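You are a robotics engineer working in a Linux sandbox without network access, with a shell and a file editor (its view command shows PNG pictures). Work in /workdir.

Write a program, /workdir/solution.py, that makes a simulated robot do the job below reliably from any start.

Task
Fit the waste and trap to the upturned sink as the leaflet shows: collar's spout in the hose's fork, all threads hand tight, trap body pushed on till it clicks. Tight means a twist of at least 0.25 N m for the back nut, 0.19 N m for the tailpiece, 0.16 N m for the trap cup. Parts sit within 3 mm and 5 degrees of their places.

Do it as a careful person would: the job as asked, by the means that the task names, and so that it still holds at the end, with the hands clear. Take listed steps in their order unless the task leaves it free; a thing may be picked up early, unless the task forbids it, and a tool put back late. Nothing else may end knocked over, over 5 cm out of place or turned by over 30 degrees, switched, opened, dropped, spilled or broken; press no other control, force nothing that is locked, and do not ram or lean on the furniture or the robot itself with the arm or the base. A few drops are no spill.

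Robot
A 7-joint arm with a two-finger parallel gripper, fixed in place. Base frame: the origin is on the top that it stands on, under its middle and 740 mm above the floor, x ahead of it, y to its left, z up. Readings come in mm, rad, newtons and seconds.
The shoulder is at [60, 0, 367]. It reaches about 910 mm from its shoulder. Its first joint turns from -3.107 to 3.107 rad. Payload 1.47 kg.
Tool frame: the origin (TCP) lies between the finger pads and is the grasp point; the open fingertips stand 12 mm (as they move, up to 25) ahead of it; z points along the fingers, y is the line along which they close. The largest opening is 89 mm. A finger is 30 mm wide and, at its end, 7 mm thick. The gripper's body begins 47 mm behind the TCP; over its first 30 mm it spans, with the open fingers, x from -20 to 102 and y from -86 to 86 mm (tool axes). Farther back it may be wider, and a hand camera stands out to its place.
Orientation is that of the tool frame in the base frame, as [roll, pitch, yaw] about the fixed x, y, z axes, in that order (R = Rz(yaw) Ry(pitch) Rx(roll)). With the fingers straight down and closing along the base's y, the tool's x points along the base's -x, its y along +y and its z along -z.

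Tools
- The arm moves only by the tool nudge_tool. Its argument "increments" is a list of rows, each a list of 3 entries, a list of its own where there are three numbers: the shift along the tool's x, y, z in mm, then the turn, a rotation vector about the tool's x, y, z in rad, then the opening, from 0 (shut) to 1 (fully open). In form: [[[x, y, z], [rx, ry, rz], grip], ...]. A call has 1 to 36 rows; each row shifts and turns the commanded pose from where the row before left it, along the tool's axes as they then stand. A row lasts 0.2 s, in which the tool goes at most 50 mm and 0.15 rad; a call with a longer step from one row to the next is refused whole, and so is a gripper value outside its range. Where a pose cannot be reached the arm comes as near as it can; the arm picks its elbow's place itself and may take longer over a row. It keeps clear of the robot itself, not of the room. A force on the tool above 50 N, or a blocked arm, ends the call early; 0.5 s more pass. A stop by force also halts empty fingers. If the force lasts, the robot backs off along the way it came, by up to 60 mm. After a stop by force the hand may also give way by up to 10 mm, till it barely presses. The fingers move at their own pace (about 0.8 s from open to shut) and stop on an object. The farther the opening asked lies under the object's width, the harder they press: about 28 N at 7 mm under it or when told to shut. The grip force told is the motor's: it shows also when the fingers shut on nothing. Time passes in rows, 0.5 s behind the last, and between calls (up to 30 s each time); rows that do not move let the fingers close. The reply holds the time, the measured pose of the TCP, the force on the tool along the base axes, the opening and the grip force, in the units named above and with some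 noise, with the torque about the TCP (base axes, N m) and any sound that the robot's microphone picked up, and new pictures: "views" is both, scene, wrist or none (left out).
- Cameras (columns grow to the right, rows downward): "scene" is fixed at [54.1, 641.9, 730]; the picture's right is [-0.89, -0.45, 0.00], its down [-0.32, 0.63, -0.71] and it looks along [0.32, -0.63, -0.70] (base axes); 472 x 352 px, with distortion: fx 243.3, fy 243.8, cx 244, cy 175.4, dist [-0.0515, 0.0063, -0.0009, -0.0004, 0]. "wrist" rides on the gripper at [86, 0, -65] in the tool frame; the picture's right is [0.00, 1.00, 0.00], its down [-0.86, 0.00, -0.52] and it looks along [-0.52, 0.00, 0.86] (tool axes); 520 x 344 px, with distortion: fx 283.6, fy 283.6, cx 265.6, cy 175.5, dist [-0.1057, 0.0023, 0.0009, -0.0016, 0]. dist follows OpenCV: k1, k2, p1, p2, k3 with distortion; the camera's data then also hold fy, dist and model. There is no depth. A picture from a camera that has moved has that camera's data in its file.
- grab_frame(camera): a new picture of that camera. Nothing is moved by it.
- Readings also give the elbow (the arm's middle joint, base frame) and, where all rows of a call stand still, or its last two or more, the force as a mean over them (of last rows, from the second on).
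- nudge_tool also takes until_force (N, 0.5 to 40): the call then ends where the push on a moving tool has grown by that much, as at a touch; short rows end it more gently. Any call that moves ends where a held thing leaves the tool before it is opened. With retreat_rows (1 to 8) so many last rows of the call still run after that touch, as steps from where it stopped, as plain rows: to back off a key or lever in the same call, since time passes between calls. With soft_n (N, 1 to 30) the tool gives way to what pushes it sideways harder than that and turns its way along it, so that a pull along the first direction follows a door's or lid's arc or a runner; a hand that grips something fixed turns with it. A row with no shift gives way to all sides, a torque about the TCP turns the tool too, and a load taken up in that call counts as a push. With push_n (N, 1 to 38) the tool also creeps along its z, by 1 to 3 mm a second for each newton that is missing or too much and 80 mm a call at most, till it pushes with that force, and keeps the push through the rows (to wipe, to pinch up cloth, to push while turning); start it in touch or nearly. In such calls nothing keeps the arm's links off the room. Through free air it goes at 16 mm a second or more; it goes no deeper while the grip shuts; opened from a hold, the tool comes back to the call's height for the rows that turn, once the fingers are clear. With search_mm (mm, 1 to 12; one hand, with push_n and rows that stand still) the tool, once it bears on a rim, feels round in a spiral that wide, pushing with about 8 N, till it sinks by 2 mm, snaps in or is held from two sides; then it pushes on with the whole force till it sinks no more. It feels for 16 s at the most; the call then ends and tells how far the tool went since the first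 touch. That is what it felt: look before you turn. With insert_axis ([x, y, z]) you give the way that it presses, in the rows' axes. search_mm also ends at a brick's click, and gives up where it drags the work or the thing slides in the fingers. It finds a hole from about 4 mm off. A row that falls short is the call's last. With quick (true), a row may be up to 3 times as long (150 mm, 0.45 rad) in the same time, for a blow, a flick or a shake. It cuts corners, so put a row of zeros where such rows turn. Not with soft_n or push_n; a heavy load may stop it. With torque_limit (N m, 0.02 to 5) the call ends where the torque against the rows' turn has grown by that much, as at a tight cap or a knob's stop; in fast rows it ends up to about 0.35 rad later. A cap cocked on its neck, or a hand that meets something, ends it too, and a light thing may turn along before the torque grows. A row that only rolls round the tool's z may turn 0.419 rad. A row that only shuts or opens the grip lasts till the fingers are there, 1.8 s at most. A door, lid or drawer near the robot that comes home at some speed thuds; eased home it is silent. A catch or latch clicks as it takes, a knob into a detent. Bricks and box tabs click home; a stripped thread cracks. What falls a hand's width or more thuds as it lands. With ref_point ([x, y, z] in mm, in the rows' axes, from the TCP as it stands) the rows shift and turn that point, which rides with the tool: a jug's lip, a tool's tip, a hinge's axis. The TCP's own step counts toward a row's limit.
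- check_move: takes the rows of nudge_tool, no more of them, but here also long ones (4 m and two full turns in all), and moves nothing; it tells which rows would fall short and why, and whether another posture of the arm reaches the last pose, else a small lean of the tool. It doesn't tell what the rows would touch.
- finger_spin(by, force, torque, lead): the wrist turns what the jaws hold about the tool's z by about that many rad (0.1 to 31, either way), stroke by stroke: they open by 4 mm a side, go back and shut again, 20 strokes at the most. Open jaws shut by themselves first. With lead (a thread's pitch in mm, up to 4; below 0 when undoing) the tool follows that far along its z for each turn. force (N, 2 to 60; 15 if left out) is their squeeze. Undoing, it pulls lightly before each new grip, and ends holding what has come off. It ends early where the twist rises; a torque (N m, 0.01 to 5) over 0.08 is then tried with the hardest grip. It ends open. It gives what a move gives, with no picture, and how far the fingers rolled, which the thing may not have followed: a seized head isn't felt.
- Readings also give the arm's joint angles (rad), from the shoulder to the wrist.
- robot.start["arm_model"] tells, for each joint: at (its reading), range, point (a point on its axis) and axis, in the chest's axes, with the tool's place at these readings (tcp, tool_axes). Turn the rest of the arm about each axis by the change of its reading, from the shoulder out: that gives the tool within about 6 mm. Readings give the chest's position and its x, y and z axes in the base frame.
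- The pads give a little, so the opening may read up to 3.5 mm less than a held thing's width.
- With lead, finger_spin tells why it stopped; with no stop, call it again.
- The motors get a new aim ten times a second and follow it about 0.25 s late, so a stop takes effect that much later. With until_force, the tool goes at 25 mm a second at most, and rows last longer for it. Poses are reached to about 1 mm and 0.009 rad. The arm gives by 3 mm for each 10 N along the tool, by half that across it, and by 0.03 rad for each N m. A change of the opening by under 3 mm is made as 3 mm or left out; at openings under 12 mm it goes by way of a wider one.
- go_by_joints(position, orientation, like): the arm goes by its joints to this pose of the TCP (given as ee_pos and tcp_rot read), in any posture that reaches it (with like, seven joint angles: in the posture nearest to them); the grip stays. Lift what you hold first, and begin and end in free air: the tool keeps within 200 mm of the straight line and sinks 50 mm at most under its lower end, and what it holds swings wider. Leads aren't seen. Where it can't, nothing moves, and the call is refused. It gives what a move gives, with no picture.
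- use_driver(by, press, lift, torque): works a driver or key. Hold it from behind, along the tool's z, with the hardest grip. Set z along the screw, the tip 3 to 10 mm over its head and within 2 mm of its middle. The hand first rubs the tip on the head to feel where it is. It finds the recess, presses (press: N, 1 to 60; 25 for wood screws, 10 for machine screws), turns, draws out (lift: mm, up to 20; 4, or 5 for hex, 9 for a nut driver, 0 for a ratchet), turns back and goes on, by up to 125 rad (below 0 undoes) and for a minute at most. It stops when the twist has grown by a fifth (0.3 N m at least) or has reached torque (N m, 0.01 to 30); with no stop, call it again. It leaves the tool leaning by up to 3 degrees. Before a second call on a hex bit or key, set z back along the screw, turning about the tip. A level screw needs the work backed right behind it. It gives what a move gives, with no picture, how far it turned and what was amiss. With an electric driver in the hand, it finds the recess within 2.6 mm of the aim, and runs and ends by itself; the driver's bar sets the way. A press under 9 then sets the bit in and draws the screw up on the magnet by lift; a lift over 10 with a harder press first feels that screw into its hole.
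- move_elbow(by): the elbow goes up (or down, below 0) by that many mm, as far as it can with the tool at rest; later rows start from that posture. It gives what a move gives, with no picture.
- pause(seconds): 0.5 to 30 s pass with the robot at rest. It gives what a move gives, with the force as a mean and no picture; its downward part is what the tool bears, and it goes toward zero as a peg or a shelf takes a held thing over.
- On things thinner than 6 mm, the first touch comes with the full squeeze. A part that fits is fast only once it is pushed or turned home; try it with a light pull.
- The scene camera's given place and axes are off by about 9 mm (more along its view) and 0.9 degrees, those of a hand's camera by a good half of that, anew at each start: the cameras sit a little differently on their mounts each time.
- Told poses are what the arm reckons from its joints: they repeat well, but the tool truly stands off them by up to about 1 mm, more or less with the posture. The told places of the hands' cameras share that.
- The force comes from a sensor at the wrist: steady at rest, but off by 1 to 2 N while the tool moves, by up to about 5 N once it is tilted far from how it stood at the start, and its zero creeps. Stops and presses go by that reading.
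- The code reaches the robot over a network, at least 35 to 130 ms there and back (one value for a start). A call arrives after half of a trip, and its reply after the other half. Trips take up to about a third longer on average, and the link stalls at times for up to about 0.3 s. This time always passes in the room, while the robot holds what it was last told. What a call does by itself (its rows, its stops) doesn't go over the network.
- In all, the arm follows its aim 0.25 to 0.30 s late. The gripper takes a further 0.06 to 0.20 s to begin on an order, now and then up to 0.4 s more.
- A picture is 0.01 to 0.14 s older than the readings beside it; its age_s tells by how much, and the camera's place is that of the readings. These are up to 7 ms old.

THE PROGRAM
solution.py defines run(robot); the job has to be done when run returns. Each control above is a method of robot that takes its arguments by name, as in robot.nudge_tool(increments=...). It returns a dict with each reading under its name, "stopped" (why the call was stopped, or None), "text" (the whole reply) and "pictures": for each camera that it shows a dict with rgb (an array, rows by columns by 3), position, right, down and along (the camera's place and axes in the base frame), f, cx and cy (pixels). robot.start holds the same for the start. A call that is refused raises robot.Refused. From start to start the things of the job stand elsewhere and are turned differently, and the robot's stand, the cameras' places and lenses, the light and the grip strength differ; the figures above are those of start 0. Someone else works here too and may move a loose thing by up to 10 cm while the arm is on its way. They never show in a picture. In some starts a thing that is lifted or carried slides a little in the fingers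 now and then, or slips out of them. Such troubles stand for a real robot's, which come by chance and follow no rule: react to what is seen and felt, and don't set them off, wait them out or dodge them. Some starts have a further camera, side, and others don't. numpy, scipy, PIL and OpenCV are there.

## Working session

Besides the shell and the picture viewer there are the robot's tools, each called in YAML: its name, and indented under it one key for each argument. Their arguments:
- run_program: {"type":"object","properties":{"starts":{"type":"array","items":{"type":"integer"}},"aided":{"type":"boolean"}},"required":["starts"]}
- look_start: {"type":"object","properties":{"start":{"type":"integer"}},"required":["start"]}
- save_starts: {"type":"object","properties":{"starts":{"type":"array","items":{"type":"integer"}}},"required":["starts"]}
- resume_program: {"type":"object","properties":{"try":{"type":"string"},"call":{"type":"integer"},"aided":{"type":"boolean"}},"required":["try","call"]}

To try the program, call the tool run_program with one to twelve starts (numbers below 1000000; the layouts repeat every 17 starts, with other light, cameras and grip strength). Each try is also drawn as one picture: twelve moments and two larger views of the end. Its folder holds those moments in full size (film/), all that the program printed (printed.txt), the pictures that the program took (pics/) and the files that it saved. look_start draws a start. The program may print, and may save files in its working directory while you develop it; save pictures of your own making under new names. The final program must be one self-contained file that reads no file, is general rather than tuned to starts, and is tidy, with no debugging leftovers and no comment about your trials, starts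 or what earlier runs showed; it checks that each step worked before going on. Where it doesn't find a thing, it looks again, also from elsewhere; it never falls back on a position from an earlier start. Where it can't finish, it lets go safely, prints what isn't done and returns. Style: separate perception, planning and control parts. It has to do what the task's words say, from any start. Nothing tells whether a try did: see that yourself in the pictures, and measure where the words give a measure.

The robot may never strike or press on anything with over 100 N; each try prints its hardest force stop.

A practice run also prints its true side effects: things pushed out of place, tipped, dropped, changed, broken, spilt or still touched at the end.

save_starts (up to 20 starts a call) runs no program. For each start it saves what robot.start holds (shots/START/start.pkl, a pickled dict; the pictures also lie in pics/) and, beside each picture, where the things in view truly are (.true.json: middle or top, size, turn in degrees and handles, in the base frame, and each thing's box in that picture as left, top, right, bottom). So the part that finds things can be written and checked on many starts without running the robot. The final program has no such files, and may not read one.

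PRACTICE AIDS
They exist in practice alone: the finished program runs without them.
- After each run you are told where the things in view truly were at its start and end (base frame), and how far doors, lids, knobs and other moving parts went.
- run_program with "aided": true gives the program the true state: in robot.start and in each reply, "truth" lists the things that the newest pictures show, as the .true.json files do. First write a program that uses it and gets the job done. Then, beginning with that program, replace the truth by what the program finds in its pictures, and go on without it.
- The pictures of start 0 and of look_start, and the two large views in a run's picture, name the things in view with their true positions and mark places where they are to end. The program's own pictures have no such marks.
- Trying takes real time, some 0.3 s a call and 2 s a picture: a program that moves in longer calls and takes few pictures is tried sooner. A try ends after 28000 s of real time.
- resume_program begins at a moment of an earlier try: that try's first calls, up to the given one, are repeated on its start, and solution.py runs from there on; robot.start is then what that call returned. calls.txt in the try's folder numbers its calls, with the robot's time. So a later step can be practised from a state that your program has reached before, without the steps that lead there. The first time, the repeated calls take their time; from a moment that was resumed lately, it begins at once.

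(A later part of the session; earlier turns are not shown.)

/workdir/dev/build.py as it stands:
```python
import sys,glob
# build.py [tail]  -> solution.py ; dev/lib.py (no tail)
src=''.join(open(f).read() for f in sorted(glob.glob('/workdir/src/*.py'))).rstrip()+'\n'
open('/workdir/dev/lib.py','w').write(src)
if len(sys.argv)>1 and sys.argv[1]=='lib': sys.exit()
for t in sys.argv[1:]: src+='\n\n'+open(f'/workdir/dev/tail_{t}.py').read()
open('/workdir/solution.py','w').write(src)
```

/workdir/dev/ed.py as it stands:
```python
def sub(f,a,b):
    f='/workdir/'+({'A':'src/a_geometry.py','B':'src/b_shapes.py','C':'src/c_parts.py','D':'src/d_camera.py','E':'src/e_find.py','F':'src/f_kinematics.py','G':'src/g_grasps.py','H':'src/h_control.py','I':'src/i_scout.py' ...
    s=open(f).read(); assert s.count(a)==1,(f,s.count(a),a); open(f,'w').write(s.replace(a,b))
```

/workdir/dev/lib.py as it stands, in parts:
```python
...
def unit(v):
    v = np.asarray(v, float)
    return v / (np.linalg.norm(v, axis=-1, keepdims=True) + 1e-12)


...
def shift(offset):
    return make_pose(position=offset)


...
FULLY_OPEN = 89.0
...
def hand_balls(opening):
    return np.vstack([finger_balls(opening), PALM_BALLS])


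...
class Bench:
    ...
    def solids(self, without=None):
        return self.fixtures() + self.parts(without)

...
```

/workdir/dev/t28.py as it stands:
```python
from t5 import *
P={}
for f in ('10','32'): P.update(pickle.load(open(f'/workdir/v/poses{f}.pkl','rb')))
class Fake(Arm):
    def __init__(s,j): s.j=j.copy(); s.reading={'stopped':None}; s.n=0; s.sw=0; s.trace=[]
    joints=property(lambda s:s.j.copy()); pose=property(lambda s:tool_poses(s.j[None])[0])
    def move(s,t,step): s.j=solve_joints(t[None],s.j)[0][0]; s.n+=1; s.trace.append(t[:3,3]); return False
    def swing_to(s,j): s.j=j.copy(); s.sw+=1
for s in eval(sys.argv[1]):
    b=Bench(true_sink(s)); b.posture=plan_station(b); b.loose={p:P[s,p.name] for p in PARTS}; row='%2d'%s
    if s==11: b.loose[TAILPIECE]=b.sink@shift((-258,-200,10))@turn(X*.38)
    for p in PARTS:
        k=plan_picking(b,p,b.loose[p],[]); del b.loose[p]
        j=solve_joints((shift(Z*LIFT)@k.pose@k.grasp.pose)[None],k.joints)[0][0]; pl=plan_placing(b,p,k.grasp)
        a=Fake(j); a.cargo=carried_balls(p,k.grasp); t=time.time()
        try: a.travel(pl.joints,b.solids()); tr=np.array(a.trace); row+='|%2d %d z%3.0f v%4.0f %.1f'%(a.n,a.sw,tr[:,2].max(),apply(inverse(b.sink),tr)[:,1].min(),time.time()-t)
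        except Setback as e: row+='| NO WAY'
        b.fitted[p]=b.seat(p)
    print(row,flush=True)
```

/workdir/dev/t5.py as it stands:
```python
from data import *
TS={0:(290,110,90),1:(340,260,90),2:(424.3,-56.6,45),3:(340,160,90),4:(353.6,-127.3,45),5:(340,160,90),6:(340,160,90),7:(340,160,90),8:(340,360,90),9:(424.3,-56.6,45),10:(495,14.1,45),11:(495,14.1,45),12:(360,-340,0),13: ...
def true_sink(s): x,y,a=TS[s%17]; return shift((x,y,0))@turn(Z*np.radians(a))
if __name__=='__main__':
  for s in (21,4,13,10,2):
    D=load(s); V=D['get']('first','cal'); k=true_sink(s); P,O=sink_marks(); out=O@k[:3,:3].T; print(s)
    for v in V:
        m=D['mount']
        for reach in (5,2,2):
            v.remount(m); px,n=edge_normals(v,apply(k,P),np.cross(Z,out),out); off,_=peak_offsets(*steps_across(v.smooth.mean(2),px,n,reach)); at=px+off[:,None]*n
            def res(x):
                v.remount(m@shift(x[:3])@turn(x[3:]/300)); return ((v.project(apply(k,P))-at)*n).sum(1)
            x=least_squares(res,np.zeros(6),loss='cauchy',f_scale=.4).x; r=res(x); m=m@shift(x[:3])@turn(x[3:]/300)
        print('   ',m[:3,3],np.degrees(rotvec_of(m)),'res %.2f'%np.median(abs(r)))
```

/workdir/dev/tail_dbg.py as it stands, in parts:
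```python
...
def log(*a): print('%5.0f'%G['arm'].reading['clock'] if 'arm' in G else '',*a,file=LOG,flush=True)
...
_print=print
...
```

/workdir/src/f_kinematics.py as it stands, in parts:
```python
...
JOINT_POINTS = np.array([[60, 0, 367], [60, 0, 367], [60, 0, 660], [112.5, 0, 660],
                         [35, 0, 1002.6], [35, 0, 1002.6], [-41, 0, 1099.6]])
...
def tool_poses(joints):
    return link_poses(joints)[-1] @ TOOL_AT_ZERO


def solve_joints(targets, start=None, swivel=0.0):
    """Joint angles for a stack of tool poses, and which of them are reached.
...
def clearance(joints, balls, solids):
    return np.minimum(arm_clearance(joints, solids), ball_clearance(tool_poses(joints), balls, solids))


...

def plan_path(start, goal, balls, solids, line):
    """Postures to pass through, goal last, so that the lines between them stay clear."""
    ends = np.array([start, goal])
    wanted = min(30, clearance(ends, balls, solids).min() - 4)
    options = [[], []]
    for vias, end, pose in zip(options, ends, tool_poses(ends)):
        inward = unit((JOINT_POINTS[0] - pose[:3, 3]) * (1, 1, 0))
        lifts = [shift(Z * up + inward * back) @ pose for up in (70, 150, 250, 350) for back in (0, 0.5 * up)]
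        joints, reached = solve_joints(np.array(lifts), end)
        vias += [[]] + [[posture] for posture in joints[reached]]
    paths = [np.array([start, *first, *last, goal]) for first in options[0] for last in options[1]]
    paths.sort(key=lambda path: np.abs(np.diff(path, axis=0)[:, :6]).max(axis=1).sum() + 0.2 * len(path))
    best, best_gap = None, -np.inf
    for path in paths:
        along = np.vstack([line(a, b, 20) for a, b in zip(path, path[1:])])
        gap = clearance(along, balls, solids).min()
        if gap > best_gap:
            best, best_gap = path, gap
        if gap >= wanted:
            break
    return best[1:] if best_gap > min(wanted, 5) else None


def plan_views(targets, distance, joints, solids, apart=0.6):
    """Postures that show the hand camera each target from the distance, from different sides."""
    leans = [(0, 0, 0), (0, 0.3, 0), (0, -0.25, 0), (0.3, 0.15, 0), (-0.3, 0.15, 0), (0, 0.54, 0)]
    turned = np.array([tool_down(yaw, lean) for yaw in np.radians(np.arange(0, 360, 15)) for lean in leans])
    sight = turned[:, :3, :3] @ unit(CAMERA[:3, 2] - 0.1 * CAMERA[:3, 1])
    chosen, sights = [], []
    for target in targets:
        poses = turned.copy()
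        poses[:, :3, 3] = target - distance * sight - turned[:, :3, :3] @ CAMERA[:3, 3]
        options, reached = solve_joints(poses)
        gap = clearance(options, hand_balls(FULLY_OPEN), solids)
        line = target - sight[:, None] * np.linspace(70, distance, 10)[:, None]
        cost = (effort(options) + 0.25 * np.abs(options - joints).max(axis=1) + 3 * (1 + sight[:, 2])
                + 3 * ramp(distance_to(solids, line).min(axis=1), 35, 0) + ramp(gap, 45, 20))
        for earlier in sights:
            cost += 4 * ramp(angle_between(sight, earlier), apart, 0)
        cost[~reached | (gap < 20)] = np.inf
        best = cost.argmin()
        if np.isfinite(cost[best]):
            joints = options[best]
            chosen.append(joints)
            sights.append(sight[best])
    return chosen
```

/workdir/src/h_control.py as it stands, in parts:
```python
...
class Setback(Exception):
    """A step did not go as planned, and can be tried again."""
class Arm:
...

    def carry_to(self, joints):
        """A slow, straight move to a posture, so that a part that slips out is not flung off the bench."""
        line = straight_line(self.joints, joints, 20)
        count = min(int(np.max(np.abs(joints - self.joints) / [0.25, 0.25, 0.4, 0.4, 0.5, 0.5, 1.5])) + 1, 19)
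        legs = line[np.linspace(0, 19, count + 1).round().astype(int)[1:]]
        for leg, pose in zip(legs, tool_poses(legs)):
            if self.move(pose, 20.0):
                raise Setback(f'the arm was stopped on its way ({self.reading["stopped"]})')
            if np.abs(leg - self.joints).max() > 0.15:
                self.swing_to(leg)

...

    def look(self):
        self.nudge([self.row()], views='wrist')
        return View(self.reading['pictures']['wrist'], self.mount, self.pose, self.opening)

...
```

```bash
cd /workdir/dev && python3 - <<'EOF'
from ed import sub
s=open('/workdir/src/f_kinematics.py').read()
a=s.index('def plan_path'); b=s.index('def plan_views')
s=s[:a]+'''def plan_path(start, goal, balls, solids, carrying):
    """Lines of postures that lead from start to goal clear of the solids; None if there are none.

    A carried part goes low, and straight where it can, so that it stays on the bench if it slips out.
    """
    ends = np.array([start, goal])
    wanted = min(20 if carrying else 30, clearance(ends, balls, solids).min() - 4)
    options = [[], []]
    for vias, end, pose in zip(options, ends, tool_poses(ends)):
        inward = unit((JOINT_POINTS[0] - pose[:3, 3]) * (1, 1, 0))
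        lifts = [shift(Z * up + inward * back) @ pose for up in (45, 90, 150, 250, 350) for back in (0, 0.5 * up)]
        joints, reached = solve_joints(np.array(lifts), end)
        vias += [[]] + [[posture] for posture in joints[reached]]
    paths = []
    for first, last in product(*options):
        stops = np.array([start, *first, *last, goal])
        cost = np.abs(np.diff(stops, axis=0)[:, :6]).max(axis=1).sum() + 0.2 * len(stops)
        if carrying:
            cost += tool_poses(stops)[:, 2, 3].max() / 100
            paths.append((cost - 1, straight_line, stops))
        paths.append((cost, np.linspace, stops))
    best, best_gap = None, min(wanted, 5)
    for _, line, stops in sorted(paths, key=lambda path: path[0]):
        lines = [line(a, b, 20) for a, b in zip(stops, stops[1:])]
        gap = clearance(np.vstack(lines), balls, solids).min()
        if gap >= wanted:
            return lines
        if gap > best_gap:
            best, best_gap = lines, gap
    return best


'''+s[b:]
open('/workdir/src/f_kinematics.py','w').write(s)
s=open('/workdir/src/h_control.py').read()
a=s.index('    def carry_to'); b=s.index('    def look(')
s=s[:a]+'''    def glide_along(self, line):
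        """A slow move along a line of postures, so that a part that slips out is not flung away."""
        count = int(np.max(np.abs(line[-1] - line[0]) / [0.25, 0.25, 0.4, 0.4, 0.5, 0.5, 1.5])) + 1
        legs = line[np.linspace(0, len(line) - 1, count + 1).round().astype(int)[1:]]
        for leg, pose, stray in zip(legs, tool_poses(legs), [0.35] * (count - 1) + [0.12]):
            if self.move(pose, 20.0):
                raise Setback(f'the arm was stopped on its way ({self.reading["stopped"]})')
            if np.abs(leg - self.joints).max() > stray:
                self.swing_to(leg)

    def travel(self, joints, solids):
        """Goes to a posture by a way that keeps the arm, the hand and what it holds clear of the solids."""
        carrying = self.cargo is not None
        lines = plan_path(self.joints, joints, self.cargo if carrying else hand_balls(FULLY_OPEN), solids, carrying)
        if lines is None:
            raise Setback('there is no free way for the arm')
        for line in lines:
            if carrying:
                self.glide_along(line)
            else:
                self.swing_to(line[-1])

'''+s[b:]
open('/workdir/src/h_control.py','w').write(s)
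EOF
python3 build.py dbg; export OMP_NUM_THREADS=1; python3 t28.py "range(0,9)" > /tmp/a & python3 t28.py "range(9,17)" >/tmp/b; wait; cat /tmp/a /tmp/b
```

```text
 0| 7 1 z246 v -23 0.3| 7 2 z245 v -68 0.3| 5 1 z239 v-102 0.2| 4 2 z244 v -22 0.1| 7 1 z279 v -45 1.0| 5 1 z423 v-107 0.4| 7 1 z435 v-117 0.6| 6 2 z425 v   0 1.1
 1| 7 0 z246 v -16 0.3| 6 1 z245 v-166 0.2| 5 1 z239 v-111 0.2| 7 1 z243 v  -3 0.2| 7 1 z324 v -41 0.4| 5 1 z333 v  -6 0.3| 6 0 z435 v-104 0.4| 6 1 z425 v   0 0.5
 2| 6 1 z246 v -24 0.2| 6 1 z245 v -51 0.2| 5 1 z239 v-115 0.2| 6 2 z244 v   0 0.2| 7 0 z279 v -39 1.4| 6 1 z396 v-145 1.4| 6 1 z417 v   0 0.7| 8 1 z463 v  -2 7.0
 3| 5 0 z246 v -26 0.3| 6 1 z245 v -85 0.3| 6 2 z239 v-104 0.3| 6 0 z289 v   0 0.5| 8 1 z279 v  -0 0.4| 7 1 z403 v -70 0.5| 6 0 z437 v -43 0.4| 6 1 z425 v  -0 0.7
 4| 9 2 z246 v -15 0.2| 8 3 z245 v-163 0.2| 7 2 z239 v-126 0.2| 9 2 z244 v -19 0.6| 9 2 z324 v  -7 0.3| 9 2 z396 v  -3 0.9| 6 3 z410 v-166 0.3| 7 1 z397 v -66 0.3
 5| 6 1 z246 v -13 0.2| 6 1 z245 v -68 0.2| 6 1 z239 v-119 0.2| 6 0 z289 v   0 0.2| 7 2 z324 v   0 0.3| 7 1 z354 v  -6 0.3| 6 2 z417 v   0 0.7| 8 1 z425 v-129 0.6
 6| 6 2 z246 v -22 0.2| 6 2 z245 v-138 0.2| 5 1 z239 v-103 0.2| 7 2 z244 v   0 0.2| 5 1 z246 v  -8 0.2| 7 2 z354 v-127 0.2| 7 2 z418 v -95 0.3| 6 2 z425 v   0 0.9
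 7| 6 1 z246 v -28 0.2| 6 1 z245 v-152 0.2| 5 1 z239 v-115 0.2| 9 1 z334 v  -1 0.5| 9 0 z279 v  -0 0.1| 6 1 z333 v  -4 0.2| 7 1 z402 v-132 0.7| 6 2 z398 v   0 0.5
 8| 7 2 z291 v -11 0.2| 8 2 z245 v -45 0.2| 5 1 z239 v-115 0.2| 7 3 z244 v   0 0.2| 6 3 z279 v   0 0.2| 5 1 z358 v-142 0.1| 8 0 z434 v -59 0.3| 4 0 z389 v   0 0.3
 9| 6 1 z246 v -24 0.3| 5 1 z245 v-116 0.3| 5 1 z239 v-116 0.2| 7 1 z244 v -15 0.2| 7 2 z279 v -38 0.2| 5 1 z333 v  -5 0.2|10 2 z417 v   0 0.9| 7 1 z425 v-104 1.0
10| 6 1 z246 v -23 0.4| 7 1 z245 v -25 0.4| 5 2 z239 v-122 0.4| 7 3 z244 v   0 0.2| 4 1 z231 v  -5 0.1| 8 2 z214 v-189 3.3| 6 1 z419 v-182 0.6| 6 1 z302 v-150 3.9
11| 5 1 z246 v -28 0.3| 7 2 z245 v -29 0.4| 4 1 z239 v-112 0.4| 6 2 z289 v   0 0.7| 4 1 z279 v-222 0.4| 5 0 z333 v  -8 0.4| 5 1 z435 v -73 0.4| 5 0 z425 v  -0 1.9
12| 4 1 z246 v -28 0.4| 5 2 z245 v -95 0.4| 4 1 z239 v-115 0.3| 6 1 z244 v   0 0.4| 8 0 z279 v   0 0.4| 8 3 z396 v -13 0.9| 7 1 z434 v -94 0.4| 6 1 z302 v-134 3.6
13| 7 2 z246 v -11 0.2| 6 2 z245 v-137 0.2| 5 1 z239 v-116 0.2| 7 1 z244 v -46 0.2| 5 2 z221 v   0 0.1| 5 1 z399 v -32 0.3| 5 1 z417 v  -4 0.4| 8 1 z425 v -72 0.6
14| 5 1 z246 v -31 0.2| 7 1 z245 v -89 0.2| 5 1 z284 v -76 0.3| 6 1 z243 v  -2 0.2| 4 1 z229 v  -6 0.1| 8 2 z396 v -11 0.6| 5 1 z462 v   0 0.6| 9 3 z463 v-138 4.0
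15| 6 1 z246 v -25 0.4| 6 1 z245 v -53 0.4| 5 1 z239 v-101 0.4| 6 2 z286 v  -8 0.3| 7 1 z324 v  -0 0.3| 8 1 z351 v -18 0.5| 7 2 z420 v -10 1.0| 5 2 z390 v  -0 0.3
16| 7 2 z246 v -11 0.4| 6 2 z245 v-177 0.4| 6 2 z239 v-108 0.4| 8 1 z244 v  -0 0.4| 7 1 z279 v -88 0.4| 7 1 z399 v-132 0.7| 6 1 z417 v-153 0.4| 6 2 z425 v   0 1.3
```

run_program:
  starts: [0,2,3,5,6,15]
  aided: true

```text
start 0: the program ran to its end; ended at 1007 s after 472 calls; force stops 0; side effects: none; picture: runs/035_start0/film.png
truly, at the start (base frame, mm): waste seal middle [315.0, -190.0, 30.0], turned 90.0 degrees; overflow collar middle [352.0, -299.0, 29.0], turned 120.0 degrees; fibre washer middle [393.0, -192.0, 28.0], turned 93.0 degrees; dip tube middle [433.0, 469.0, 54.0], turned -92.0 degrees; back nut middle [208.0, -166.0, 25.0], turned 30.0 degrees; tailpiece middle [242.0, -253.0, 51.0], turned 87.0 degrees; trap body middle [403.0, 349.0, 36.0], turned -173.0 degrees; trap cup middle [171.0, 427.0, 44.0], turned -123.0 degrees
truly, at the end (base frame, mm): waste seal middle [291.0, 111.0, 142.0], turned -168.0 degrees; overflow collar middle [290.0, 124.0, 157.0], turned 89.0 degrees; fibre washer middle [290.0, 110.0, 170.0], turned 14.0 degrees; back nut middle [290.0, 110.0, 179.0], turned 92.0 degrees; tailpiece middle [290.0, 110.0, 221.0], turned -8.0 degrees; trap body middle [290.0, 145.0, 276.0], turned 90.0 degrees; trap cup middle [290.0, 110.0, 317.0], turned 65.0 degrees
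waste seal: fitted
overflow collar: fitted
fibre washer: fitted
back nut: fitted
tailpiece: fitted
trap body: fitted
dip tube: fitted
trap cup: fitted
The waste and trap are fitted.
calls 472 pics 80 clock 1007 real 741

start 2: the program crashed; ended at 939 s after 458 calls; force stops 0; side effects: none; picture: runs/035_start2/film.png
truly, at the start (base frame, mm): waste seal middle [230.0, -286.0, 30.0], turned 45.0 degrees; overflow collar middle [192.0, -379.0, 29.0], turned -73.0 degrees; fibre washer middle [294.0, -350.0, 28.0], turned 45.0 degrees; dip tube middle [514.0, 193.0, 36.0], turned 168.0 degrees; back nut middle [162.0, -198.0, 25.0], turned 117.0 degrees; tailpiece middle [125.0, -294.0, 51.0], turned 47.0 degrees; trap body middle [719.0, -4.0, 35.0], turned -34.0 degrees; trap cup middle [572.0, 302.0, 34.0], turned 72.0 degrees
truly, at the end (base frame, mm): trap cup middle [347.0, -131.0, 158.0], turned 66.0 degrees; leaflet middle [312.0, 412.0, 133.0], turned 63.0 degrees
669, in log
    def log(*a): print('%5.0f'%G['arm'].reading['clock'] if 'arm' in G else '',*a,file=LOG,flush=True)
                 ~~~~~^^^^^^^^^^^^^^^^^^^^^^^^^^^^^^^^^^^^^^^^^^^^^^^^^^^^^^^^^^^^^^^^^^^^^^^^^^^^^^^^
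  File "solution.py", line 1725, in print
    if sys.exc_info()[0] not in (None,Setback): _print(traceback.format_exc()[-700:]); log(traceback.format_exc())
                                                       ~~~~~~~~~~~~~~~~~~~~^^
    return "".join(format_exception(sys.exception(), limit=limit, chain=chain))
                   ~~~~~~~~~~~~~~~~^^^^^^^^^^^^^^^^^^^^^^^^^^^^^^^^^^^^^^^^^^^
    te = TracebackException(type(value), value, tb, limit=limit, compact=True)
    context = TracebackException(
        type(e.__context__),
    ...<6 lines>...
        max_group_depth=max_group_depth,
        _seen=_seen)
    self.stack = StackSummary._extract_from_extended_frame_gen(
                 ~~~~~~~~~~~~~~~~~~~~~~~~~~~~~~~~~~~~~~~~~~~~~^
        _walk_tb_with_full_positions(exc_traceback),
        ^^^^^^^^^^^^^^^^^^^^^^^^^^^^^^^^^^^^^^^^^^^^
        limit=limit, lookup_lines=lookup_lines,
        ^^^^^^^^^^^^^^^^^^^^^^^^^^^^^^^^^^^^^^^
        capture_locals=capture_locals)
        ^^^^^^^^^^^^^^^^^^^^^^^^^^^^^^
    f.line
    self._set_lines()
    ~~~~~~~~~~~~~~~^^
    line = linecache.getline(self.filename, lineno).rstrip()
           ~~~~~~~~~~~~~~~~~^^^^^^^^^^^^^^^^^^^^^^^
    lines = getlines(filename, module_globals)
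RecursionError: maximum recursion depth exceeded

start 3: the program ran to its end; ended at 976 s after 426 calls; force stops 0; side effects: none; picture: runs/035_start3/film.png
truly, at the start (base frame, mm): waste seal middle [366.0, -178.0, 27.0], turned 88.0 degrees; overflow collar middle [419.0, -331.0, 11.0], turned -110.0 degrees; fibre washer middle [443.0, -181.0, 25.0], turned 91.0 degrees; dip tube middle [403.0, 541.0, 54.0], turned -176.0 degrees; back nut middle [267.0, -162.0, 25.0], turned 28.0 degrees; tailpiece middle [272.0, -317.0, 41.0], turned -42.0 degrees; trap body middle [453.0, 422.0, 42.0], turned -80.0 degrees; trap cup middle [298.0, 509.0, 44.0], turned 170.0 degrees
truly, at the end (base frame, mm): waste seal middle [341.0, 160.0, 142.0], turned -65.0 degrees; overflow collar middle [340.0, 174.0, 157.0], turned 89.0 degrees; fibre washer middle [341.0, 161.0, 170.0], turned 52.0 degrees; back nut middle [340.0, 160.0, 179.0], turned 114.0 degrees; tailpiece middle [340.0, 160.0, 221.0], turned -173.0 degrees; trap body middle [340.0, 195.0, 276.0], turned 90.0 degrees; trap cup middle [340.0, 160.0, 317.0], turned -31.0 degrees
waste seal: fitted
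overflow collar: fitted
fibre washer: fitted
back nut: fitted
tailpiece: fitted
trap body: the fingers hold 53 mm, not 48
trap body: fitted
dip tube: fitted
trap cup: fitted
The waste and trap are fitted.
calls 426 pics 81 clock 976 real 733

start 5: the program ran to its end; ended at 1052 s after 502 calls; force stops 0; side effects: none; picture: runs/035_start5/film.png
truly, at the start (base frame, mm): waste seal middle [354.0, -141.0, 30.0], turned 89.0 degrees; overflow collar middle [421.0, -256.0, 29.0], turned -3.0 degrees; fibre washer middle [458.0, -172.0, 26.0], turned 97.0 degrees; dip tube middle [270.0, 401.0, 36.0], turned 112.0 degrees; back nut middle [270.0, -151.0, 25.0], turned 98.0 degrees; tailpiece middle [274.0, -269.0, 51.0], turned -22.0 degrees; trap body middle [329.0, 554.0, 43.0], turned -103.0 degrees; trap cup middle [494.0, 529.0, 44.0], turned -54.0 degrees
truly, at the end (base frame, mm): waste seal middle [339.0, 161.0, 142.0], turned 116.0 degrees; overflow collar middle [340.0, 174.0, 157.0], turned 89.0 degrees; fibre washer middle [340.0, 160.0, 170.0], turned -108.0 degrees; back nut middle [340.0, 160.0, 179.0], turned 178.0 degrees; tailpiece middle [340.0, 160.0, 221.0], turned 158.0 degrees; trap body middle [341.0, 195.0, 276.0], turned 89.0 degrees; trap cup middle [340.0, 160.0, 317.0], turned 9.0 degrees
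waste seal: fitted
overflow collar: fitted
fibre washer: the fingers hold 52 mm, not 57
fibre washer: fitted
back nut: fitted
tailpiece: the fingers hold 24 mm, not 39
tailpiece: fitted
trap body: fitted
dip tube: fitted
trap cup: fitted
The waste and trap are fitted.
calls 502 pics 88 clock 1052 real 766

start 6: the program ran to its end; ended at 1097 s after 506 calls; force stops 0; side effects: none; picture: runs/035_start6/film.png
truly, at the start (base frame, mm): waste seal middle [362.0, -176.0, 27.0], turned 86.0 degrees; overflow collar middle [481.0, -305.0, 21.0], turned 76.0 degrees; fibre washer middle [443.0, -142.0, 28.0], turned 88.0 degrees; dip tube middle [434.0, 387.0, 36.0], turned -88.0 degrees; back nut middle [314.0, -318.0, 7.0], turned -159.0 degrees; tailpiece middle [223.0, -73.0, 41.0], turned -14.0 degrees; trap body middle [470.0, 609.0, 35.0], turned 68.0 degrees; trap cup middle [237.0, 498.0, 44.0], turned -69.0 degrees
truly, at the end (base frame, mm): waste seal middle [341.0, 160.0, 142.0], turned -57.0 degrees; overflow collar middle [340.0, 172.0, 157.0], turned 89.0 degrees; fibre washer middle [341.0, 161.0, 170.0], turned 174.0 degrees; back nut middle [340.0, 160.0, 179.0], turned 71.0 degrees; tailpiece middle [340.0, 160.0, 221.0], turned -44.0 degrees; trap body middle [340.0, 195.0, 276.0], turned 90.0 degrees; trap cup middle [340.0, 160.0, 317.0], turned 143.0 degrees
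waste seal: fitted
overflow collar: fitted
fibre washer: fitted
back nut: fitted
tailpiece: fitted
trap body: fitted
dip tube: fitted
trap cup: the fingers hold 44 mm, not 58
trap cup: fitted
The waste and trap are fitted.
calls 506 pics 88 clock 1097 real 802

start 15: the program crashed; ended at 1094 s after 524 calls; force stops 0; side effects: none; picture: runs/035_start15/film.png
truly, at the start (base frame, mm): waste seal middle [365.0, -190.0, 30.0], turned 90.0 degrees; overflow collar middle [388.0, -314.0, 29.0], turned -112.0 degrees; fibre washer middle [443.0, -203.0, 25.0], turned 87.0 degrees; dip tube middle [276.0, 351.0, 26.0], turned -8.0 degrees; back nut middle [227.0, -147.0, 19.0], turned -117.0 degrees; tailpiece middle [281.0, -282.0, 51.0], turned -116.0 degrees; trap body middle [407.0, 491.0, 43.0], turned -54.0 degrees; trap cup middle [227.0, 350.0, 34.0], turned 109.0 degrees
truly, at the end (base frame, mm): overflow collar middle [340.0, 124.0, 157.0], turned 89.0 degrees; dip tube middle [340.0, 110.0, 294.0], turned 98.0 degrees; back nut middle [340.0, 110.0, 179.0], turned -62.0 degrees; tailpiece middle [340.0, 110.0, 221.0], turned -161.0 degrees; trap body middle [341.0, 145.0, 276.0], turned 89.0 degrees; trap cup middle [339.0, 2.0, 158.0], turned 12.0 degrees; leaflet middle [-27.0, 448.0, 133.0], turned 90.0 degrees
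669, in log
    def log(*a): print('%5.0f'%G['arm'].reading['clock'] if 'arm' in G else '',*a,file=LOG,flush=True)
                 ~~~~~^^^^^^^^^^^^^^^^^^^^^^^^^^^^^^^^^^^^^^^^^^^^^^^^^^^^^^^^^^^^^^^^^^^^^^^^^^^^^^^^
  File "solution.py", line 1725, in print
    if sys.exc_info()[0] not in (None,Setback): _print(traceback.format_exc()[-700:]); log(traceback.format_exc())
                                                       ~~~~~~~~~~~~~~~~~~~~^^
    return "".join(format_exception(sys.exception(), limit=limit, chain=chain))
                   ~~~~~~~~~~~~~~~~^^^^^^^^^^^^^^^^^^^^^^^^^^^^^^^^^^^^^^^^^^^
    te = TracebackException(type(value), value, tb, limit=limit, compact=True)
    context = TracebackException(
        type(e.__context__),
    ...<6 lines>...
        max_group_depth=max_group_depth,
        _seen=_seen)
    self.stack = StackSummary._extract_from_extended_frame_gen(
                 ~~~~~~~~~~~~~~~~~~~~~~~~~~~~~~~~~~~~~~~~~~~~~^
        _walk_tb_with_full_positions(exc_traceback),
        ^^^^^^^^^^^^^^^^^^^^^^^^^^^^^^^^^^^^^^^^^^^^
        limit=limit, lookup_lines=lookup_lines,
        ^^^^^^^^^^^^^^^^^^^^^^^^^^^^^^^^^^^^^^^
        capture_locals=capture_locals)
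        ^^^^^^^^^^^^^^^^^^^^^^^^^^^^^^
    f.line
    self._set_lines()
    ~~~~~~~~~~~~~~~^^
    line = linecache.getline(self.filename, lineno).rstrip()
           ~~~~~~~~~~~~~~~~~^^^^^^^^^^^^^^^^^^^^^^^
    lines = getlines(filename, module_globals)
RecursionError: maximum recursion depth exceeded
```

```bash
cd /workdir/dev && python3 - <<'EOF'
from ed import sub
sub('T',"    if sys.exc_info()[0] not in (None,Setback): _print(traceback.format_exc()[-700:]); log(traceback.format_exc())","    if 'file' not in k and sys.exc_info()[0] not in (None,Setback): log(traceback.format_exc())")
EOF
cd ..; for s in 2 15; do echo == $s; grep -v "  twist" runs/035_start$s/log.txt | awk '/dip tube: fitted/{f=1} f' | head -32 | cut -c1-220; done; grep -A14 -m1 Traceback runs/035_start2/printed.txt | cut -c1-200
```

```text
== 2
  849 >>> dip tube: fitted
  858   55:examine trap cup 0.35 err [-0.1 -0.4 -0.8] tilt 21.6/21 true [572.0, 302.0, 34.0] moved [ 0.8 -0.  -0.4] [-0.1 -0.5  0.2]
  858 PICK #414 trap cup final False w 57.5 gc 4.6 lean 30 tilt 9 cost 5.6 [0.5 0.7 0.  1.7 0.2 0.8 1.2] 2.8s
  867   56:recheck trap cup 0.34 err [-0.  -0.8  0.9] tilt 20.1/21 true [572.0, 302.0, 34.0] moved [ 0.  -0.4  1.7] [ 0.9  1.2 -0.1]
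  873    #421 nudge_tool {'until_force': 5} [570.6 301.7  50.3] F [-0.3, -0.2, 0.1] T [0.05, -0.06, 0.0] w 68.8 
  876    #423 nudge_tool {'until_force': 12} [570.8 301.4  74.7] F [-0.2, -0.2, -0.5] T [0.07, -0.06, 0.0] w 58.9 
  879   57:in_hand trap cup 0.19 err [ 0.5 -1.7 -0.1] tilt 20.8/21 true [572.0, 302.0, 124.0] moved [0.6 0.1 1. ] [-0.   0.6  0.2]
  879 PLACE #425 ((-108, 0, 133.0), array([-0.6,  0.1,  0. ,  2.3,  0.2,  1.3,  0.3]), np.float64(1.1))
  901   58:in_hand trap cup 0.14 err [-0.2 -1.6  0.7] tilt 2.1/0 true [348.0, -132.0, 198.0] moved [ 0.1  0.1 -0.9] [-0.1 -1.9  0.9]
  901   59:in_hand trap cup 0.14 err [-0.2 -1.6  0.7] tilt 2.1/0 true [348.0, -132.0, 198.0] (39 guesses, 1.8s)
  908    #439 nudge_tool {'until_force': 4} [ 349.1 -135.3  174.3] F [-1.1, -0.6, 0.5] T [0.11, -0.15, -0.08] w 58.9 stopped in row 16: TOUCH
  911    #441 nudge_tool {'until_force': 12} [ 356.2 -147.6  200.8] F [-1.1, -0.4, 0.0] T [0.08, -0.16, -0.08] w 68.8 
  919   60:examine trap cup 0.08 err [ 0.2 -0.1 -0.7] tilt 0.4/0 true [347.0, -131.0, 158.0] moved [-0.2  1.4 -2.2] [0.3 0.1 0. ]
  919   61:search trap cup -0.05 err [-24.5 -15.2  10.1] tilt 105.1/0 true [347.0, -131.0, 158.0] (8 guesses, 1.1s)
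  919   62:search trap cup -0.13 err [-36.3  43.5   1.3] tilt 131.2/0 true [347.0, -131.0, 158.0] (8 guesses, 1.1s)
  939   63:search trap cup 0.05 err [  22.4  481.8 -128.6] tilt 66.4/0 true [347.0, -131.0, 158.0] (8 guesses, 2.1s)
  939   64:search trap cup 0.04 err [  22.9  482.3 -128.3] tilt 66.4/0 true [347.0, -131.0, 158.0] (8 guesses, 1.2s)
  939   65:examine trap cup 0.00 err [  22.9  482.3 -128.3] tilt 66.4/0 true [347.0, -131.0, 158.0] moved [0. 0. 0.] [ 0.  0. -0.]
  939 >>> trap cup: zero-size array to reduction operation minimum which has no identity
  939 Traceback (most recent call last):
  File "solution.py", line 1444, in fit
    pose = self.scout.find(part, hint)
  File "solution.py", line 1397, in find
    if part in bench.loose and self.examine(part):
                               ~~~~~~~~~~~~^^^^^^
  File "solution.py", line 1370, in examine
    self.search([part], views, part.middle(pose), 150)
    ~~~~~~~~~~~^^^^^^^^^^^^^^^^^^^^^^^^^^^^^^^^^^^^^^^
  File "solution.py", line 1346, in search
    sighting = best_fit(part, rough_poses(part, views, region, bench.sink, self.rng), views, bench.blockers(part))
                              ~~~~~~~~~~~^^^^^^^^^^^^^^^^^^^^^^^^^^^^^^^^^^^^^^^^^^^
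  File "solution.py", line 582, in rough_poses
== 15
  902 >>> dip tube: fitted
  913   56:examine trap cup 0.35 err [0.5 0.3 1.2] tilt 22.9/23 true [227.0, 350.0, 34.0] moved [ 0.2  0.3 -0.4] [-0.1 -0.5 -0.2]
  913 PICK #437 trap cup final False w 57.5 gc 4.4 lean 15 tilt 10 cost 5.5 [ 1.1  0.1 -0.   2.7 -0.4  0.2  0.1] 3.1s
  919   57:recheck trap cup 0.24 err [0.4 0.7 1.3] tilt 22.3/23 true [227.0, 350.0, 34.0] moved [-0.1  0.3  0.1] [-0.5  0.3 -0. ]
  925    #443 nudge_tool {'until_force': 5} [225.  347.5  50.1] F [-0.5, 0.2, -0.1] T [-0.03, -0.08, -0.01] w 68.8 
  928    #445 nudge_tool {'until_force': 12} [225.  348.1  75.3] F [-0.6, 0.1, -0.6] T [0.0, -0.09, -0.02] w 58.9 
  931   58:in_hand trap cup 0.18 err [-0.   0.7  1.2] tilt 21.8/23 true [227.0, 350.0, 123.0] moved [-0.4 -0.2  0.7] [ 0.  -0.7 -0.2]
  931   59:in_hand trap cup 0.18 err [-0.   0.7  1.3] tilt 21.8/23 true [227.0, 350.0, 123.0] (24 guesses, 2.2s)
  931 PLACE #447 ((-108, 0, 133.0), array([-0. , -0.3, -0. ,  2.6,  0.1,  1. ,  0.2]), np.float64(1.0))
  950   60:in_hand trap cup 0.18 err [ 1.1 -0.4  1. ] tilt 0.2/1 true [338.0, 2.0, 197.0] moved [-0.1  0.   0.1] [-0.1  0.   0.4]
  955    #460 nudge_tool {'until_force': 4} [342.6   0.9 174.6] F [-0.1, 0.1, 0.2] T [-0.03, 0.04, 0.06] w 58.9 stopped in row 16: TOUCH
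  959    #462 nudge_tool {'until_force': 12} [349.2  -1.7 204.5] F [0.0, 0.3, -0.3] T [-0.02, 0.03, 0.05] w 68.8 
  966   61:examine trap cup 0.03 err [ 0.1 -0.1 -0.6] tilt 0.2/0 true [339.0, 2.0, 158.0] moved [-0.9 -0.  -1.3] [-0.3 -0.  -0.5]
  966   62:search trap cup -0.13 err [-24.7 -52.2  12.6] tilt 93.8/0 true [339.0, 2.0, 158.0] (8 guesses, 0.9s)
  966   63:search trap cup -0.11 err [-55.9 -22.4   7.3] tilt 91.6/0 true [339.0, 2.0, 158.0] (8 guesses, 0.7s)
  993   64:search trap cup -0.03 err [-292.4  264.7 -126.1] tilt 84.6/0 true [339.0, 2.0, 158.0] (8 guesses, 1.2s)
  993   65:search trap cup -0.01 err [-297.3  259.9 -138.1] tilt 94.3/0 true [339.0, 2.0, 158.0] (8 guesses, 1.5s)
 1012   66:search trap cup 0.04 err [-292.4  630.6 -141.8] tilt 45.8/0 true [339.0, 2.0, 158.0] (8 guesses, 0.9s)
 1012   67:search trap cup 0.04 err [-291.4  630.  -140.8] tilt 45.9/0 true [339.0, 2.0, 158.0] (8 guesses, 0.8s)
 1035   68:examine trap cup -0.17 err [-291.6  630.5 -142.1] tilt 43.2/0 true [339.0, 2.0, 158.0] moved [-0.2  0.5 -1.3] [-5.1  3.2 -5.2]
 1035   69:search trap cup 0.07 err [-300.3  633.6 -125.4] tilt 95.4/0 true [339.0, 2.0, 158.0] (8 guesses, 1.0s)
 1035   70:search trap cup 0.08 err [-300.5  634.4 -132.8] tilt 95.4/0 true [339.0, 2.0, 158.0] (8 guesses, 0.8s)
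 1052   71:examine trap cup 0.09 err [-301.   634.  -132.5] tilt 94.6/0 true [339.0, 2.0, 158.0] moved [-0.5 -0.3  0.3] [-0.8 -0.   1.4]
 1052   72:search trap cup 0.08 err [-299.1  633.7 -131.7] tilt 94.5/0 true [339.0, 2.0, 158.0] (8 guesses, 1.0s)
 1052   73:search trap cup 0.02 err [-294.   626.3 -127.2] tilt 92.2/0 true [339.0, 2.0, 158.0] (8 guesses, 0.7s)
 1075   74:search trap cup -0.11 err [102.5  74.   13.1] tilt 105.1/0 true [339.0, 2.0, 158.0] (8 guesses, 1.4s)
 1075   75:search trap cup -0.09 err [-2.2 -3.7  2.6] tilt 39.4/0 true [339.0, 2.0, 158.0] (8 guesses, 1.4s)
 1094   76:search trap cup 0.09 err [-285.3  467.4 -126.3] tilt 65.8/0 true [339.0, 2.0, 158.0] (8 guesses, 2.2s)
 1094   77:search trap cup 0.09 err [-285.5  467.6 -126.7] tilt 65.8/0 true [339.0, 2.0, 158.0] (8 guesses, 1.9s)
 1094   78:examine trap cup 0.00 err [-285.5  467.6 -126.7] tilt 65.8/0 true [339.0, 2.0, 158.0] moved [0. 0. 0.] [0. 0. 0.]
 1094 >>> trap cup: zero-size array to reduction operation minimum which has no identity
 1094 Traceback (most recent call last):
Traceback (most recent call last):
  File "solution.py", line 1444, in fit
    pose = self.scout.find(part, hint)
  File "solution.py", line 1397, in find
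    if part in bench.loose and self.examine(part):
                               ~~~~~~~~~~~~^^^^^^
  File "solution.py", line 1370, in examine
    self.search([part], views, part.middle(pose), 150)
    ~~~~~~~~~~~^^^^^^^^^^^^^^^^^^^^^^^^^^^^^^^^^^^^^^^
  File "solution.py", line 1346, in search
    sighting = best_fit(part, rough_poses(part, views, region, bench.sink, self.rng), views, bench.blockers(part))
                              ~~~~~~~~~~~^^^^^^^^^^^^^^^^^^^^^^^^^^^^^^^^^^^^^^^^^^^
  File "solution.py", line 582, in rough_poses
    weights = np.maximum(evidence.mean(axis=0) + np.minimum(evidence.min(axis=0), 0) - 0.1, 0).astype(float) ** 2
                                                            ~~~~~~~~~~~~^^^^^^^^
```

```bash
cd /workdir; for s in 3 5 6; do echo == $s; grep -v "  twist" runs/035_start$s/log.txt | grep -B7 -A7 "fingers hold" | cut -c1-200; done
```

```text
== 3
  598    #242 nudge_tool {'until_force': 12} [340.2 160.  279.2] F [-0.1, 0.1, -0.7] T [-0.01, -0.01, 0.0] w 50.0 
  606   35:inspect tailpiece 0.22 err [ 0.2  0.1 -0.2] tilt 0.0/0 true [340.0, 160.0, 221.0] moved [-0.3  0.  -0.2] [-0.  0. -0.]
  606 >>> tailpiece: fitted
  615   36:examine trap body 0.25 err [-0.2 -0.3 -0.8] tilt 83.4/84 yaw -80.1/-80.0 true [453.0, 422.0, 42.0] moved [ 0.   1.1 -0.6] [-0.2  1.2  0.3]
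  615 PICK #253 trap body final False w 48.5 gc 4.8 lean 60 tilt 24 cost 5.2 [ 1.   0.5 -0.   2.1 -0.8  0.5  1.5] 6.4s
  625   37:recheck trap body 0.28 err [ 0.3 -0.5 -0.3] tilt 84.4/84 yaw -80.0/-80.0 true [453.0, 422.0, 42.0] moved [ 0.5 -0.2  0.4] [-0.5 -1.1 -0.2]
  631    #259 nudge_tool {'until_force': 5} [410.3 449.   63.3] F [-0.9, 0.4, -0.2] T [-0.07, -0.14, -0.03] w 59.8 
  632 >>> trap body: the fingers hold 53 mm, not 48
  636    #262 nudge_tool {'until_force': 12} [398.  449.1  89.8] F [-0.5, 0.5, -0.1] T [-0.09, -0.07, -0.04] w 64.0 
  642   38:examine trap body 0.24 err [ 0.8 -0.5 -0.2] tilt 82.5/83 yaw -77.9/-77.0 true [456.0, 422.0, 42.0] moved [ 3.5 -0.   0.1] [0.5 2.1 2.5]
  642 PICK #267 trap body final False w 48.5 gc 4.8 lean 60 tilt 23 cost 5.2 [ 1.   0.5 -0.   2.1 -0.8  0.4 -1.7] 3.6s
  652   39:recheck trap body 0.12 err [ 1.5 -0.4 -0.5] tilt 83.5/83 yaw -78.0/-77.0 true [456.0, 422.0, 42.0] moved [ 0.8  0.1 -0.3] [-0.2 -1.1 -0.3]
  658    #274 nudge_tool {'until_force': 5} [412.9 447.2  63.3] F [-0.8, 0.6, 0.1] T [-0.09, -0.11, -0.04] w 59.8 
  661    #276 nudge_tool {'until_force': 12} [412.1 447.3  88.6] F [-1.0, 0.5, -1.0] T [-0.07, -0.1, -0.04] w 48.3 
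  663   40:in_hand trap body 0.21 err [ 1.8 -0.5 -0.2] tilt 82.4/83 yaw -80.6/-79.0 true [458.0, 422.0, 131.0] moved [-2.  -0.9  1.4] [0.5 1.1 2.8]
== 5
  212 >>> overflow collar: fitted
  220   19:examine fibre washer 0.37 err [-0.4  0.5  0.2] tilt 12.8/12 true [458.0, -172.0, 26.0] moved [ 0.2 -0.2  0.6] [ 0.1 -0.2 -0.1]
  220 PICK #107 fibre washer final True w 57 gc 0.0 lean 0 tilt 13 cost 1.0 [-0.5  0.4  0.   2.2  0.3  0.7 -2.3] 0.6s
  224   20:recheck fibre washer 0.33 err [-0.2  0.7 -0. ] tilt 11.5/12 true [458.0, -172.0, 26.0] moved [ 0.1  0.3 -0.3] [-1.3 -0.1 -0. ]
  230    #113 nudge_tool {'until_force': 5} [ 457.6 -175.1   44.5] F [-0.2, 0.4, -0.1] T [-0.07, -0.04, -0.01] w 68.0 
  233    #115 nudge_tool {'until_force': 12} [ 457.1 -175.2   69.6] F [-0.1, 0.2, -0.3] T [-0.03, -0.01, -0.01] w 57.2 
  235    #116 nudge_tool {} [ 457.  -174.7  134.2] F [0.1, 0.3, -0.3] T [-0.04, 0.02, -0.01] w 52.4 heard: thud
  235 >>> fibre washer: the fingers hold 52 mm, not 57
  235    #117 nudge_tool {'until_force': 12} [ 457.  -174.6  134.6] F [-0.1, 0.6, -0.5] T [-0.05, 0.01, 0.0] w 42.8 stopped in row 1: the held thing left the tool; the commanded pose is now the measur
  239    #119 nudge_tool {'until_force': 12} [ 457.1 -181.6  164.2] F [-0.1, 0.4, -0.3] T [-0.05, -0.01, -0.01] w 68.0 
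  246   21:examine fibre washer -0.24 err [ 3.  24.  94.8] tilt 13.1/0 true [455.0, -196.0, 20.0] moved [ 1.2 -1.  -2.3] [ 1.3 -2.8 -0.6]
  246   22:search fibre washer 0.41 err [-0.1 -0.2 -0.5] tilt 1.7/0 true [455.0, -196.0, 20.0] moved [-0.1 -0.1 -0.1] [ 1.9  0.2 -0.1]
  253   23:examine fibre washer 0.39 err [ 0.2  0.4 -0. ] tilt 0.8/0 true [455.0, -196.0, 20.0] moved [0.2 0.5 0.5] [-1.  -0.9 -0.2]
  253 PICK #128 fibre washer final True w 57 gc 0.0 lean 0 tilt 1 cost 1.7 [-0.5  0.3  0.   2.4  0.   0.5  1.4] 0.8s
  262   24:recheck fibre washer 0.36 err [-0.1  0.2  0. ] tilt 0.5/0 true [455.0, -196.0, 20.0] moved [-0.3 -0.1  0. ] [-0.3  0.1 -0. ]
--
  514    #262 nudge_tool {'until_force': 12} [341.3 160.8 228.8] F [-0.2, 0.4, 0.0] T [-0.06, -0.03, 0.01] w 66.3 
  524   32:inspect back nut 0.15 err [-0.3 -0.2 -0.2] tilt 1.5/0 true [340.0, 160.0, 179.0] moved [-0.2 -0.  -0.2] [ 1.4 -0.6  0. ]
  524 >>> back nut: fitted
  530   33:examine tailpiece 0.25 err [ 0.5  0.8 -0.6] tilt 0.1/0 true [274.0, -269.0, 51.0] moved [-0.3  1.  -1.4] [1.  0.1 0. ]
  530 PICK #272 tailpiece final True w 39 gc 0.0 lean 0 tilt 0 cost 0.0 [-0.9 -0.1 -0.   2.7  0.   0.5  0.9] 1.2s
  535   34:recheck tailpiece 0.19 err [ 0.1  0.7 -0.5] tilt 0.2/0 true [274.0, -269.0, 51.0] moved [-0.4 -0.1  0.1] [-0. -0. -0.]
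  541    #278 nudge_tool {'until_force': 5} [ 274.  -268.1   77.6] F [-0.4, 0.2, 0.3] T [-0.03, -0.07, 0.01] w 49.6 
  542 >>> tailpiece: the fingers hold 24 mm, not 39
  546    #281 nudge_tool {'until_force': 12} [ 274.4 -268.2  108.3] F [-0.2, 0.3, 0.4] T [-0.05, -0.03, 0.0] w 35.5 
  553   35:examine tailpiece -0.22 err [-63.3 -58.5   2. ] tilt 6.1/0 true [340.0, -208.0, 51.0] moved [2.6 1.8 2.5] [ 5.9  1.4 -0. ]
  553   36:search tailpiece 0.20 err [-0.8  0.5  0. ] tilt 0.6/0 true [340.0, -208.0, 51.0] (3 guesses, 0.7s)
  561   37:examine tailpiece 0.24 err [-0.5 -0.1 -0.6] tilt 0.4/0 true [340.0, -208.0, 51.0] moved [ 0.3 -0.6 -0.6] [ 0.2 -0.1  0. ]
  561 PICK #290 tailpiece final True w 39 gc 0.0 lean 0 tilt 0 cost 0.0 [-0.6 -0.   0.   2.7 -0.   0.5 -0.3] 1.5s
  567   38:recheck tailpiece 0.17 err [-1.   0.  -0.3] tilt 0.4/0 true [340.0, -208.0, 51.0] moved [-0.5  0.1  0.3] [ 0.3  0.  -0. ]
  573    #296 nudge_tool {'until_force': 5} [ 339.1 -208.1   77.7] F [-0.1, 0.3, 0.5] T [-0.04, -0.01, 0.01] w 49.6 
== 6
  884    #418 nudge_tool {'until_force': 12} [338.5 159.3 365.4] F [-0.7, 0.0, -0.4] T [-0.02, -0.12, 0.01] w 35.6 
  893   55:inspect dip tube 0.20 err [-0.4 -0.2 -0.2] tilt 0.4/0 true [340.0, 160.0, 294.0] moved [-0.5 -0.2  0. ] [ 0.2  0.3 -0. ]
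  893 >>> dip tube: fitted
  903   56:examine trap cup 0.43 err [ 0.2 -0.1 -0.7] tilt 0.4/0 true [237.0, 498.0, 44.0] moved [-0.   0.6  0.4] [ 0.1 -0.3 -0. ]
  903 PICK #428 trap cup final True w 57.5 gc 0.0 lean 0 tilt 0 cost 0.0 [ 1.2  0.5 -0.   2.  -0.   0.7 -0.5] 1.4s
  911   57:recheck trap cup 0.27 err [ 0.2 -0.1 -1. ] tilt 0.2/0 true [237.0, 498.0, 44.0] moved [-0.1  0.  -0.3] [-0.4  0.4 -0. ]
  917    #434 nudge_tool {'until_force': 5} [236.7 497.4  60. ] F [-0.8, -0.2, 0.0] T [0.02, -0.13, 0.01] w 68.8 
  918 >>> trap cup: the fingers hold 44 mm, not 58
  921    #437 nudge_tool {'until_force': 12} [236.5 496.8  89.9] F [-0.5, -0.2, -0.4] T [0.01, -0.09, 0.0] w 54.9 
  928   58:examine trap cup -0.30 err [-72.9 -57.2  -2.7] tilt 2.9/0 true [312.0, 554.0, 44.0] moved [ 2.  -1.1 -1.7] [-0.3 -3.  -0. ]
  928   59:search trap cup 0.37 err [-0.2  1.1 -0.8] tilt 0.0/0 true [312.0, 554.0, 44.0] (2 guesses, 0.3s)
  935   60:examine trap cup 0.42 err [ 0.   0.7 -1.1] tilt 0.4/0 true [312.0, 554.0, 44.0] moved [ 0.2 -0.4 -0.3] [ 0.2 -0.4  0. ]
  935 PICK #446 trap cup final True w 57.5 gc 0.0 lean 0 tilt 0 cost 0.0 [ 1.1  0.7 -0.   1.6 -0.   0.8  2. ] 1.1s
  944   61:recheck trap cup 0.35 err [-0.1  0.8 -0.7] tilt 0.3/0 true [312.0, 554.0, 44.0] moved [-0.1  0.1  0.3] [0.2 0.4 0. ]
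  950    #453 nudge_tool {'until_force': 5} [311.6 555.2  59. ] F [-0.7, 0.0, 0.0] T [-0.01, -0.11, 0.02] w 68.5 
```

```bash
cd /workdir && ls runs/035_start2/pics | tail -24 | tr '\n' ' '; ls runs/035_start2; cat src/d_camera.py | head -90
```

```text
452_wrist.json 452_wrist.png 456_wrist.json 456_wrist.png 459_wrist.json 459_wrist.png 463_wrist.json 463_wrist.png 471_wrist.json 471_wrist.png 482_wrist.json 482_wrist.png 490_wrist.json 490_wrist.png 493_wrist.json 493_wrist.png 497_wrist.json 497_wrist.png 499_wrist.json 499_wrist.png 502_wrist.json 502_wrist.png 505_wrist.json 505_wrist.png calls.txt
film
film.png
log.txt
pics
printed.txt
solution.py
# ======================================================================================
# Perception
# ======================================================================================

def told_place(picture):
    axes = Rotation.from_matrix(np.c_[picture['right'], picture['down'], picture['along']]).as_matrix()
    return make_pose(axes, picture['position'])


class View:
    """One picture with its camera. The hand camera's comes with the tool's pose and the camera's mount on it."""

    def __init__(self, picture, mount=None, tool=None, opening=None):
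        self.rgb = np.asarray(picture['rgb'])[..., :3].astype(np.float32)
        self.focal = np.array([picture['f'], picture.get('fy', picture['f'])], float)
        self.middle = np.array([picture['cx'], picture['cy']], float)
        self.distortion = np.array(picture.get('dist', np.zeros(5)), float)
        self.tool, self.opening = tool, opening
        self.shares, self.evidence = {}, {}
        self.smooth = cv2.GaussianBlur(self.rgb, (0, 0), 0.8)
        self.stand_at(told_place(picture) if tool is None else tool @ mount)

    def stand_at(self, pose):
        self.eye, self.axes = pose[:3, 3], pose[:3, :3]

    def project(self, points):
        local = (points - self.eye) @ self.axes
        flat = local[..., :2] / np.maximum(local[..., 2:], 1e-3)
        flat = flat * np.minimum(1, 1.7 / (np.linalg.norm(flat, axis=-1, keepdims=True) + 1e-9))
        x, y = flat[..., 0], flat[..., 1]
        k1, k2, p1, p2, k3 = self.distortion
        r2 = x * x + y * y
        scale = 1 + r2 * (k1 + r2 * (k2 + r2 * k3))
        bent = np.stack([x * scale + 2 * p1 * x * y + p2 * (r2 + 2 * x * x),
                         y * scale + p1 * (r2 + 2 * y * y) + 2 * p2 * x * y], axis=-1)
        return bent * self.focal + self.middle

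    def rays(self, pixels):
        matrix = np.array([[self.focal[0], 0, self.middle[0]], [0, self.focal[1], self.middle[1]], [0, 0, 1]])
        flat = cv2.undistortPoints(np.asarray(pixels, float).reshape(-1, 1, 2), matrix, self.distortion)[:, 0]
        return unit(np.c_[flat, np.ones(len(flat))] @ self.axes.T)

    def contains(self, pixels, margin=3):
        size = np.array(self.rgb.shape[1::-1])
        return np.all((pixels > margin) & (pixels < size - 1 - margin), axis=-1)

    def fingers(self):
        return [] if self.tool is None else [Solid(self.tool, finger_shapes(self.opening))]

    def cover(self, solids, grow=2):
        """The mask of the pixels that the solids cover."""
        mask = np.zeros(self.rgb.shape[:2], np.uint8)
        for pose, shapes in solids:
            for shape in shapes:
                points = apply(pose, shape.hull())
                between = (points[:, None] + points[None]).reshape(-1, 3) / 2
                between = between[(between - self.eye) @ self.axes[:, 2] > 20]
                if len(between):
                    cv2.fillConvexPoly(mask, cv2.convexHull(np.rint(self.project(between)).astype(np.int32)), 1)
        return cv2.dilate(mask, np.ones((2 * grow + 1, 2 * grow + 1), np.uint8)) > 0


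def sample(image, pixels):
    """Interpolated image values at an array of pixels."""
    count = pixels.size // 2
    grid = np.zeros((-(-count // 1024) * 1024, 2), np.float32)
    grid[:count] = pixels.reshape(-1, 2)
    values = cv2.remap(image, grid.reshape(-1, 1024, 2), None, cv2.INTER_LINEAR, borderMode=cv2.BORDER_REPLICATE)
    return values.reshape(len(grid), -1)[:count].reshape(pixels.shape[:-1] + image.shape[2:])


def ramp(values, zero, one):
    return np.clip((values - zero) / (one - zero), 0, 1)


def edge_normals(view, points, tangents, outward):
    """Pixels of edge points, and the edges' normals in the picture, pointing outward."""
    pixels = view.project(points)
    along = unit(view.project(points + 0.1 * tangents) - pixels)
    normals = np.c_[along[:, 1], -along[:, 0]]
    facing = np.sum((view.project(points + 0.1 * outward) - pixels) * normals, axis=1)
    return pixels, normals * np.where(facing < 0, -1, 1)[:, None]


def steps_across(image, pixels, normals, reach):
    """Offsets along the normals, and how the image changes over one pixel at each of them."""
    offsets = np.arange(-reach - 0.5, reach + 0.51, 0.25)
    profile = sample(image, pixels[:, None] + offsets[None, :, None] * normals[:, None])
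    return offsets[2:-2], profile[:, 4:] - profile[:, :-4]
```

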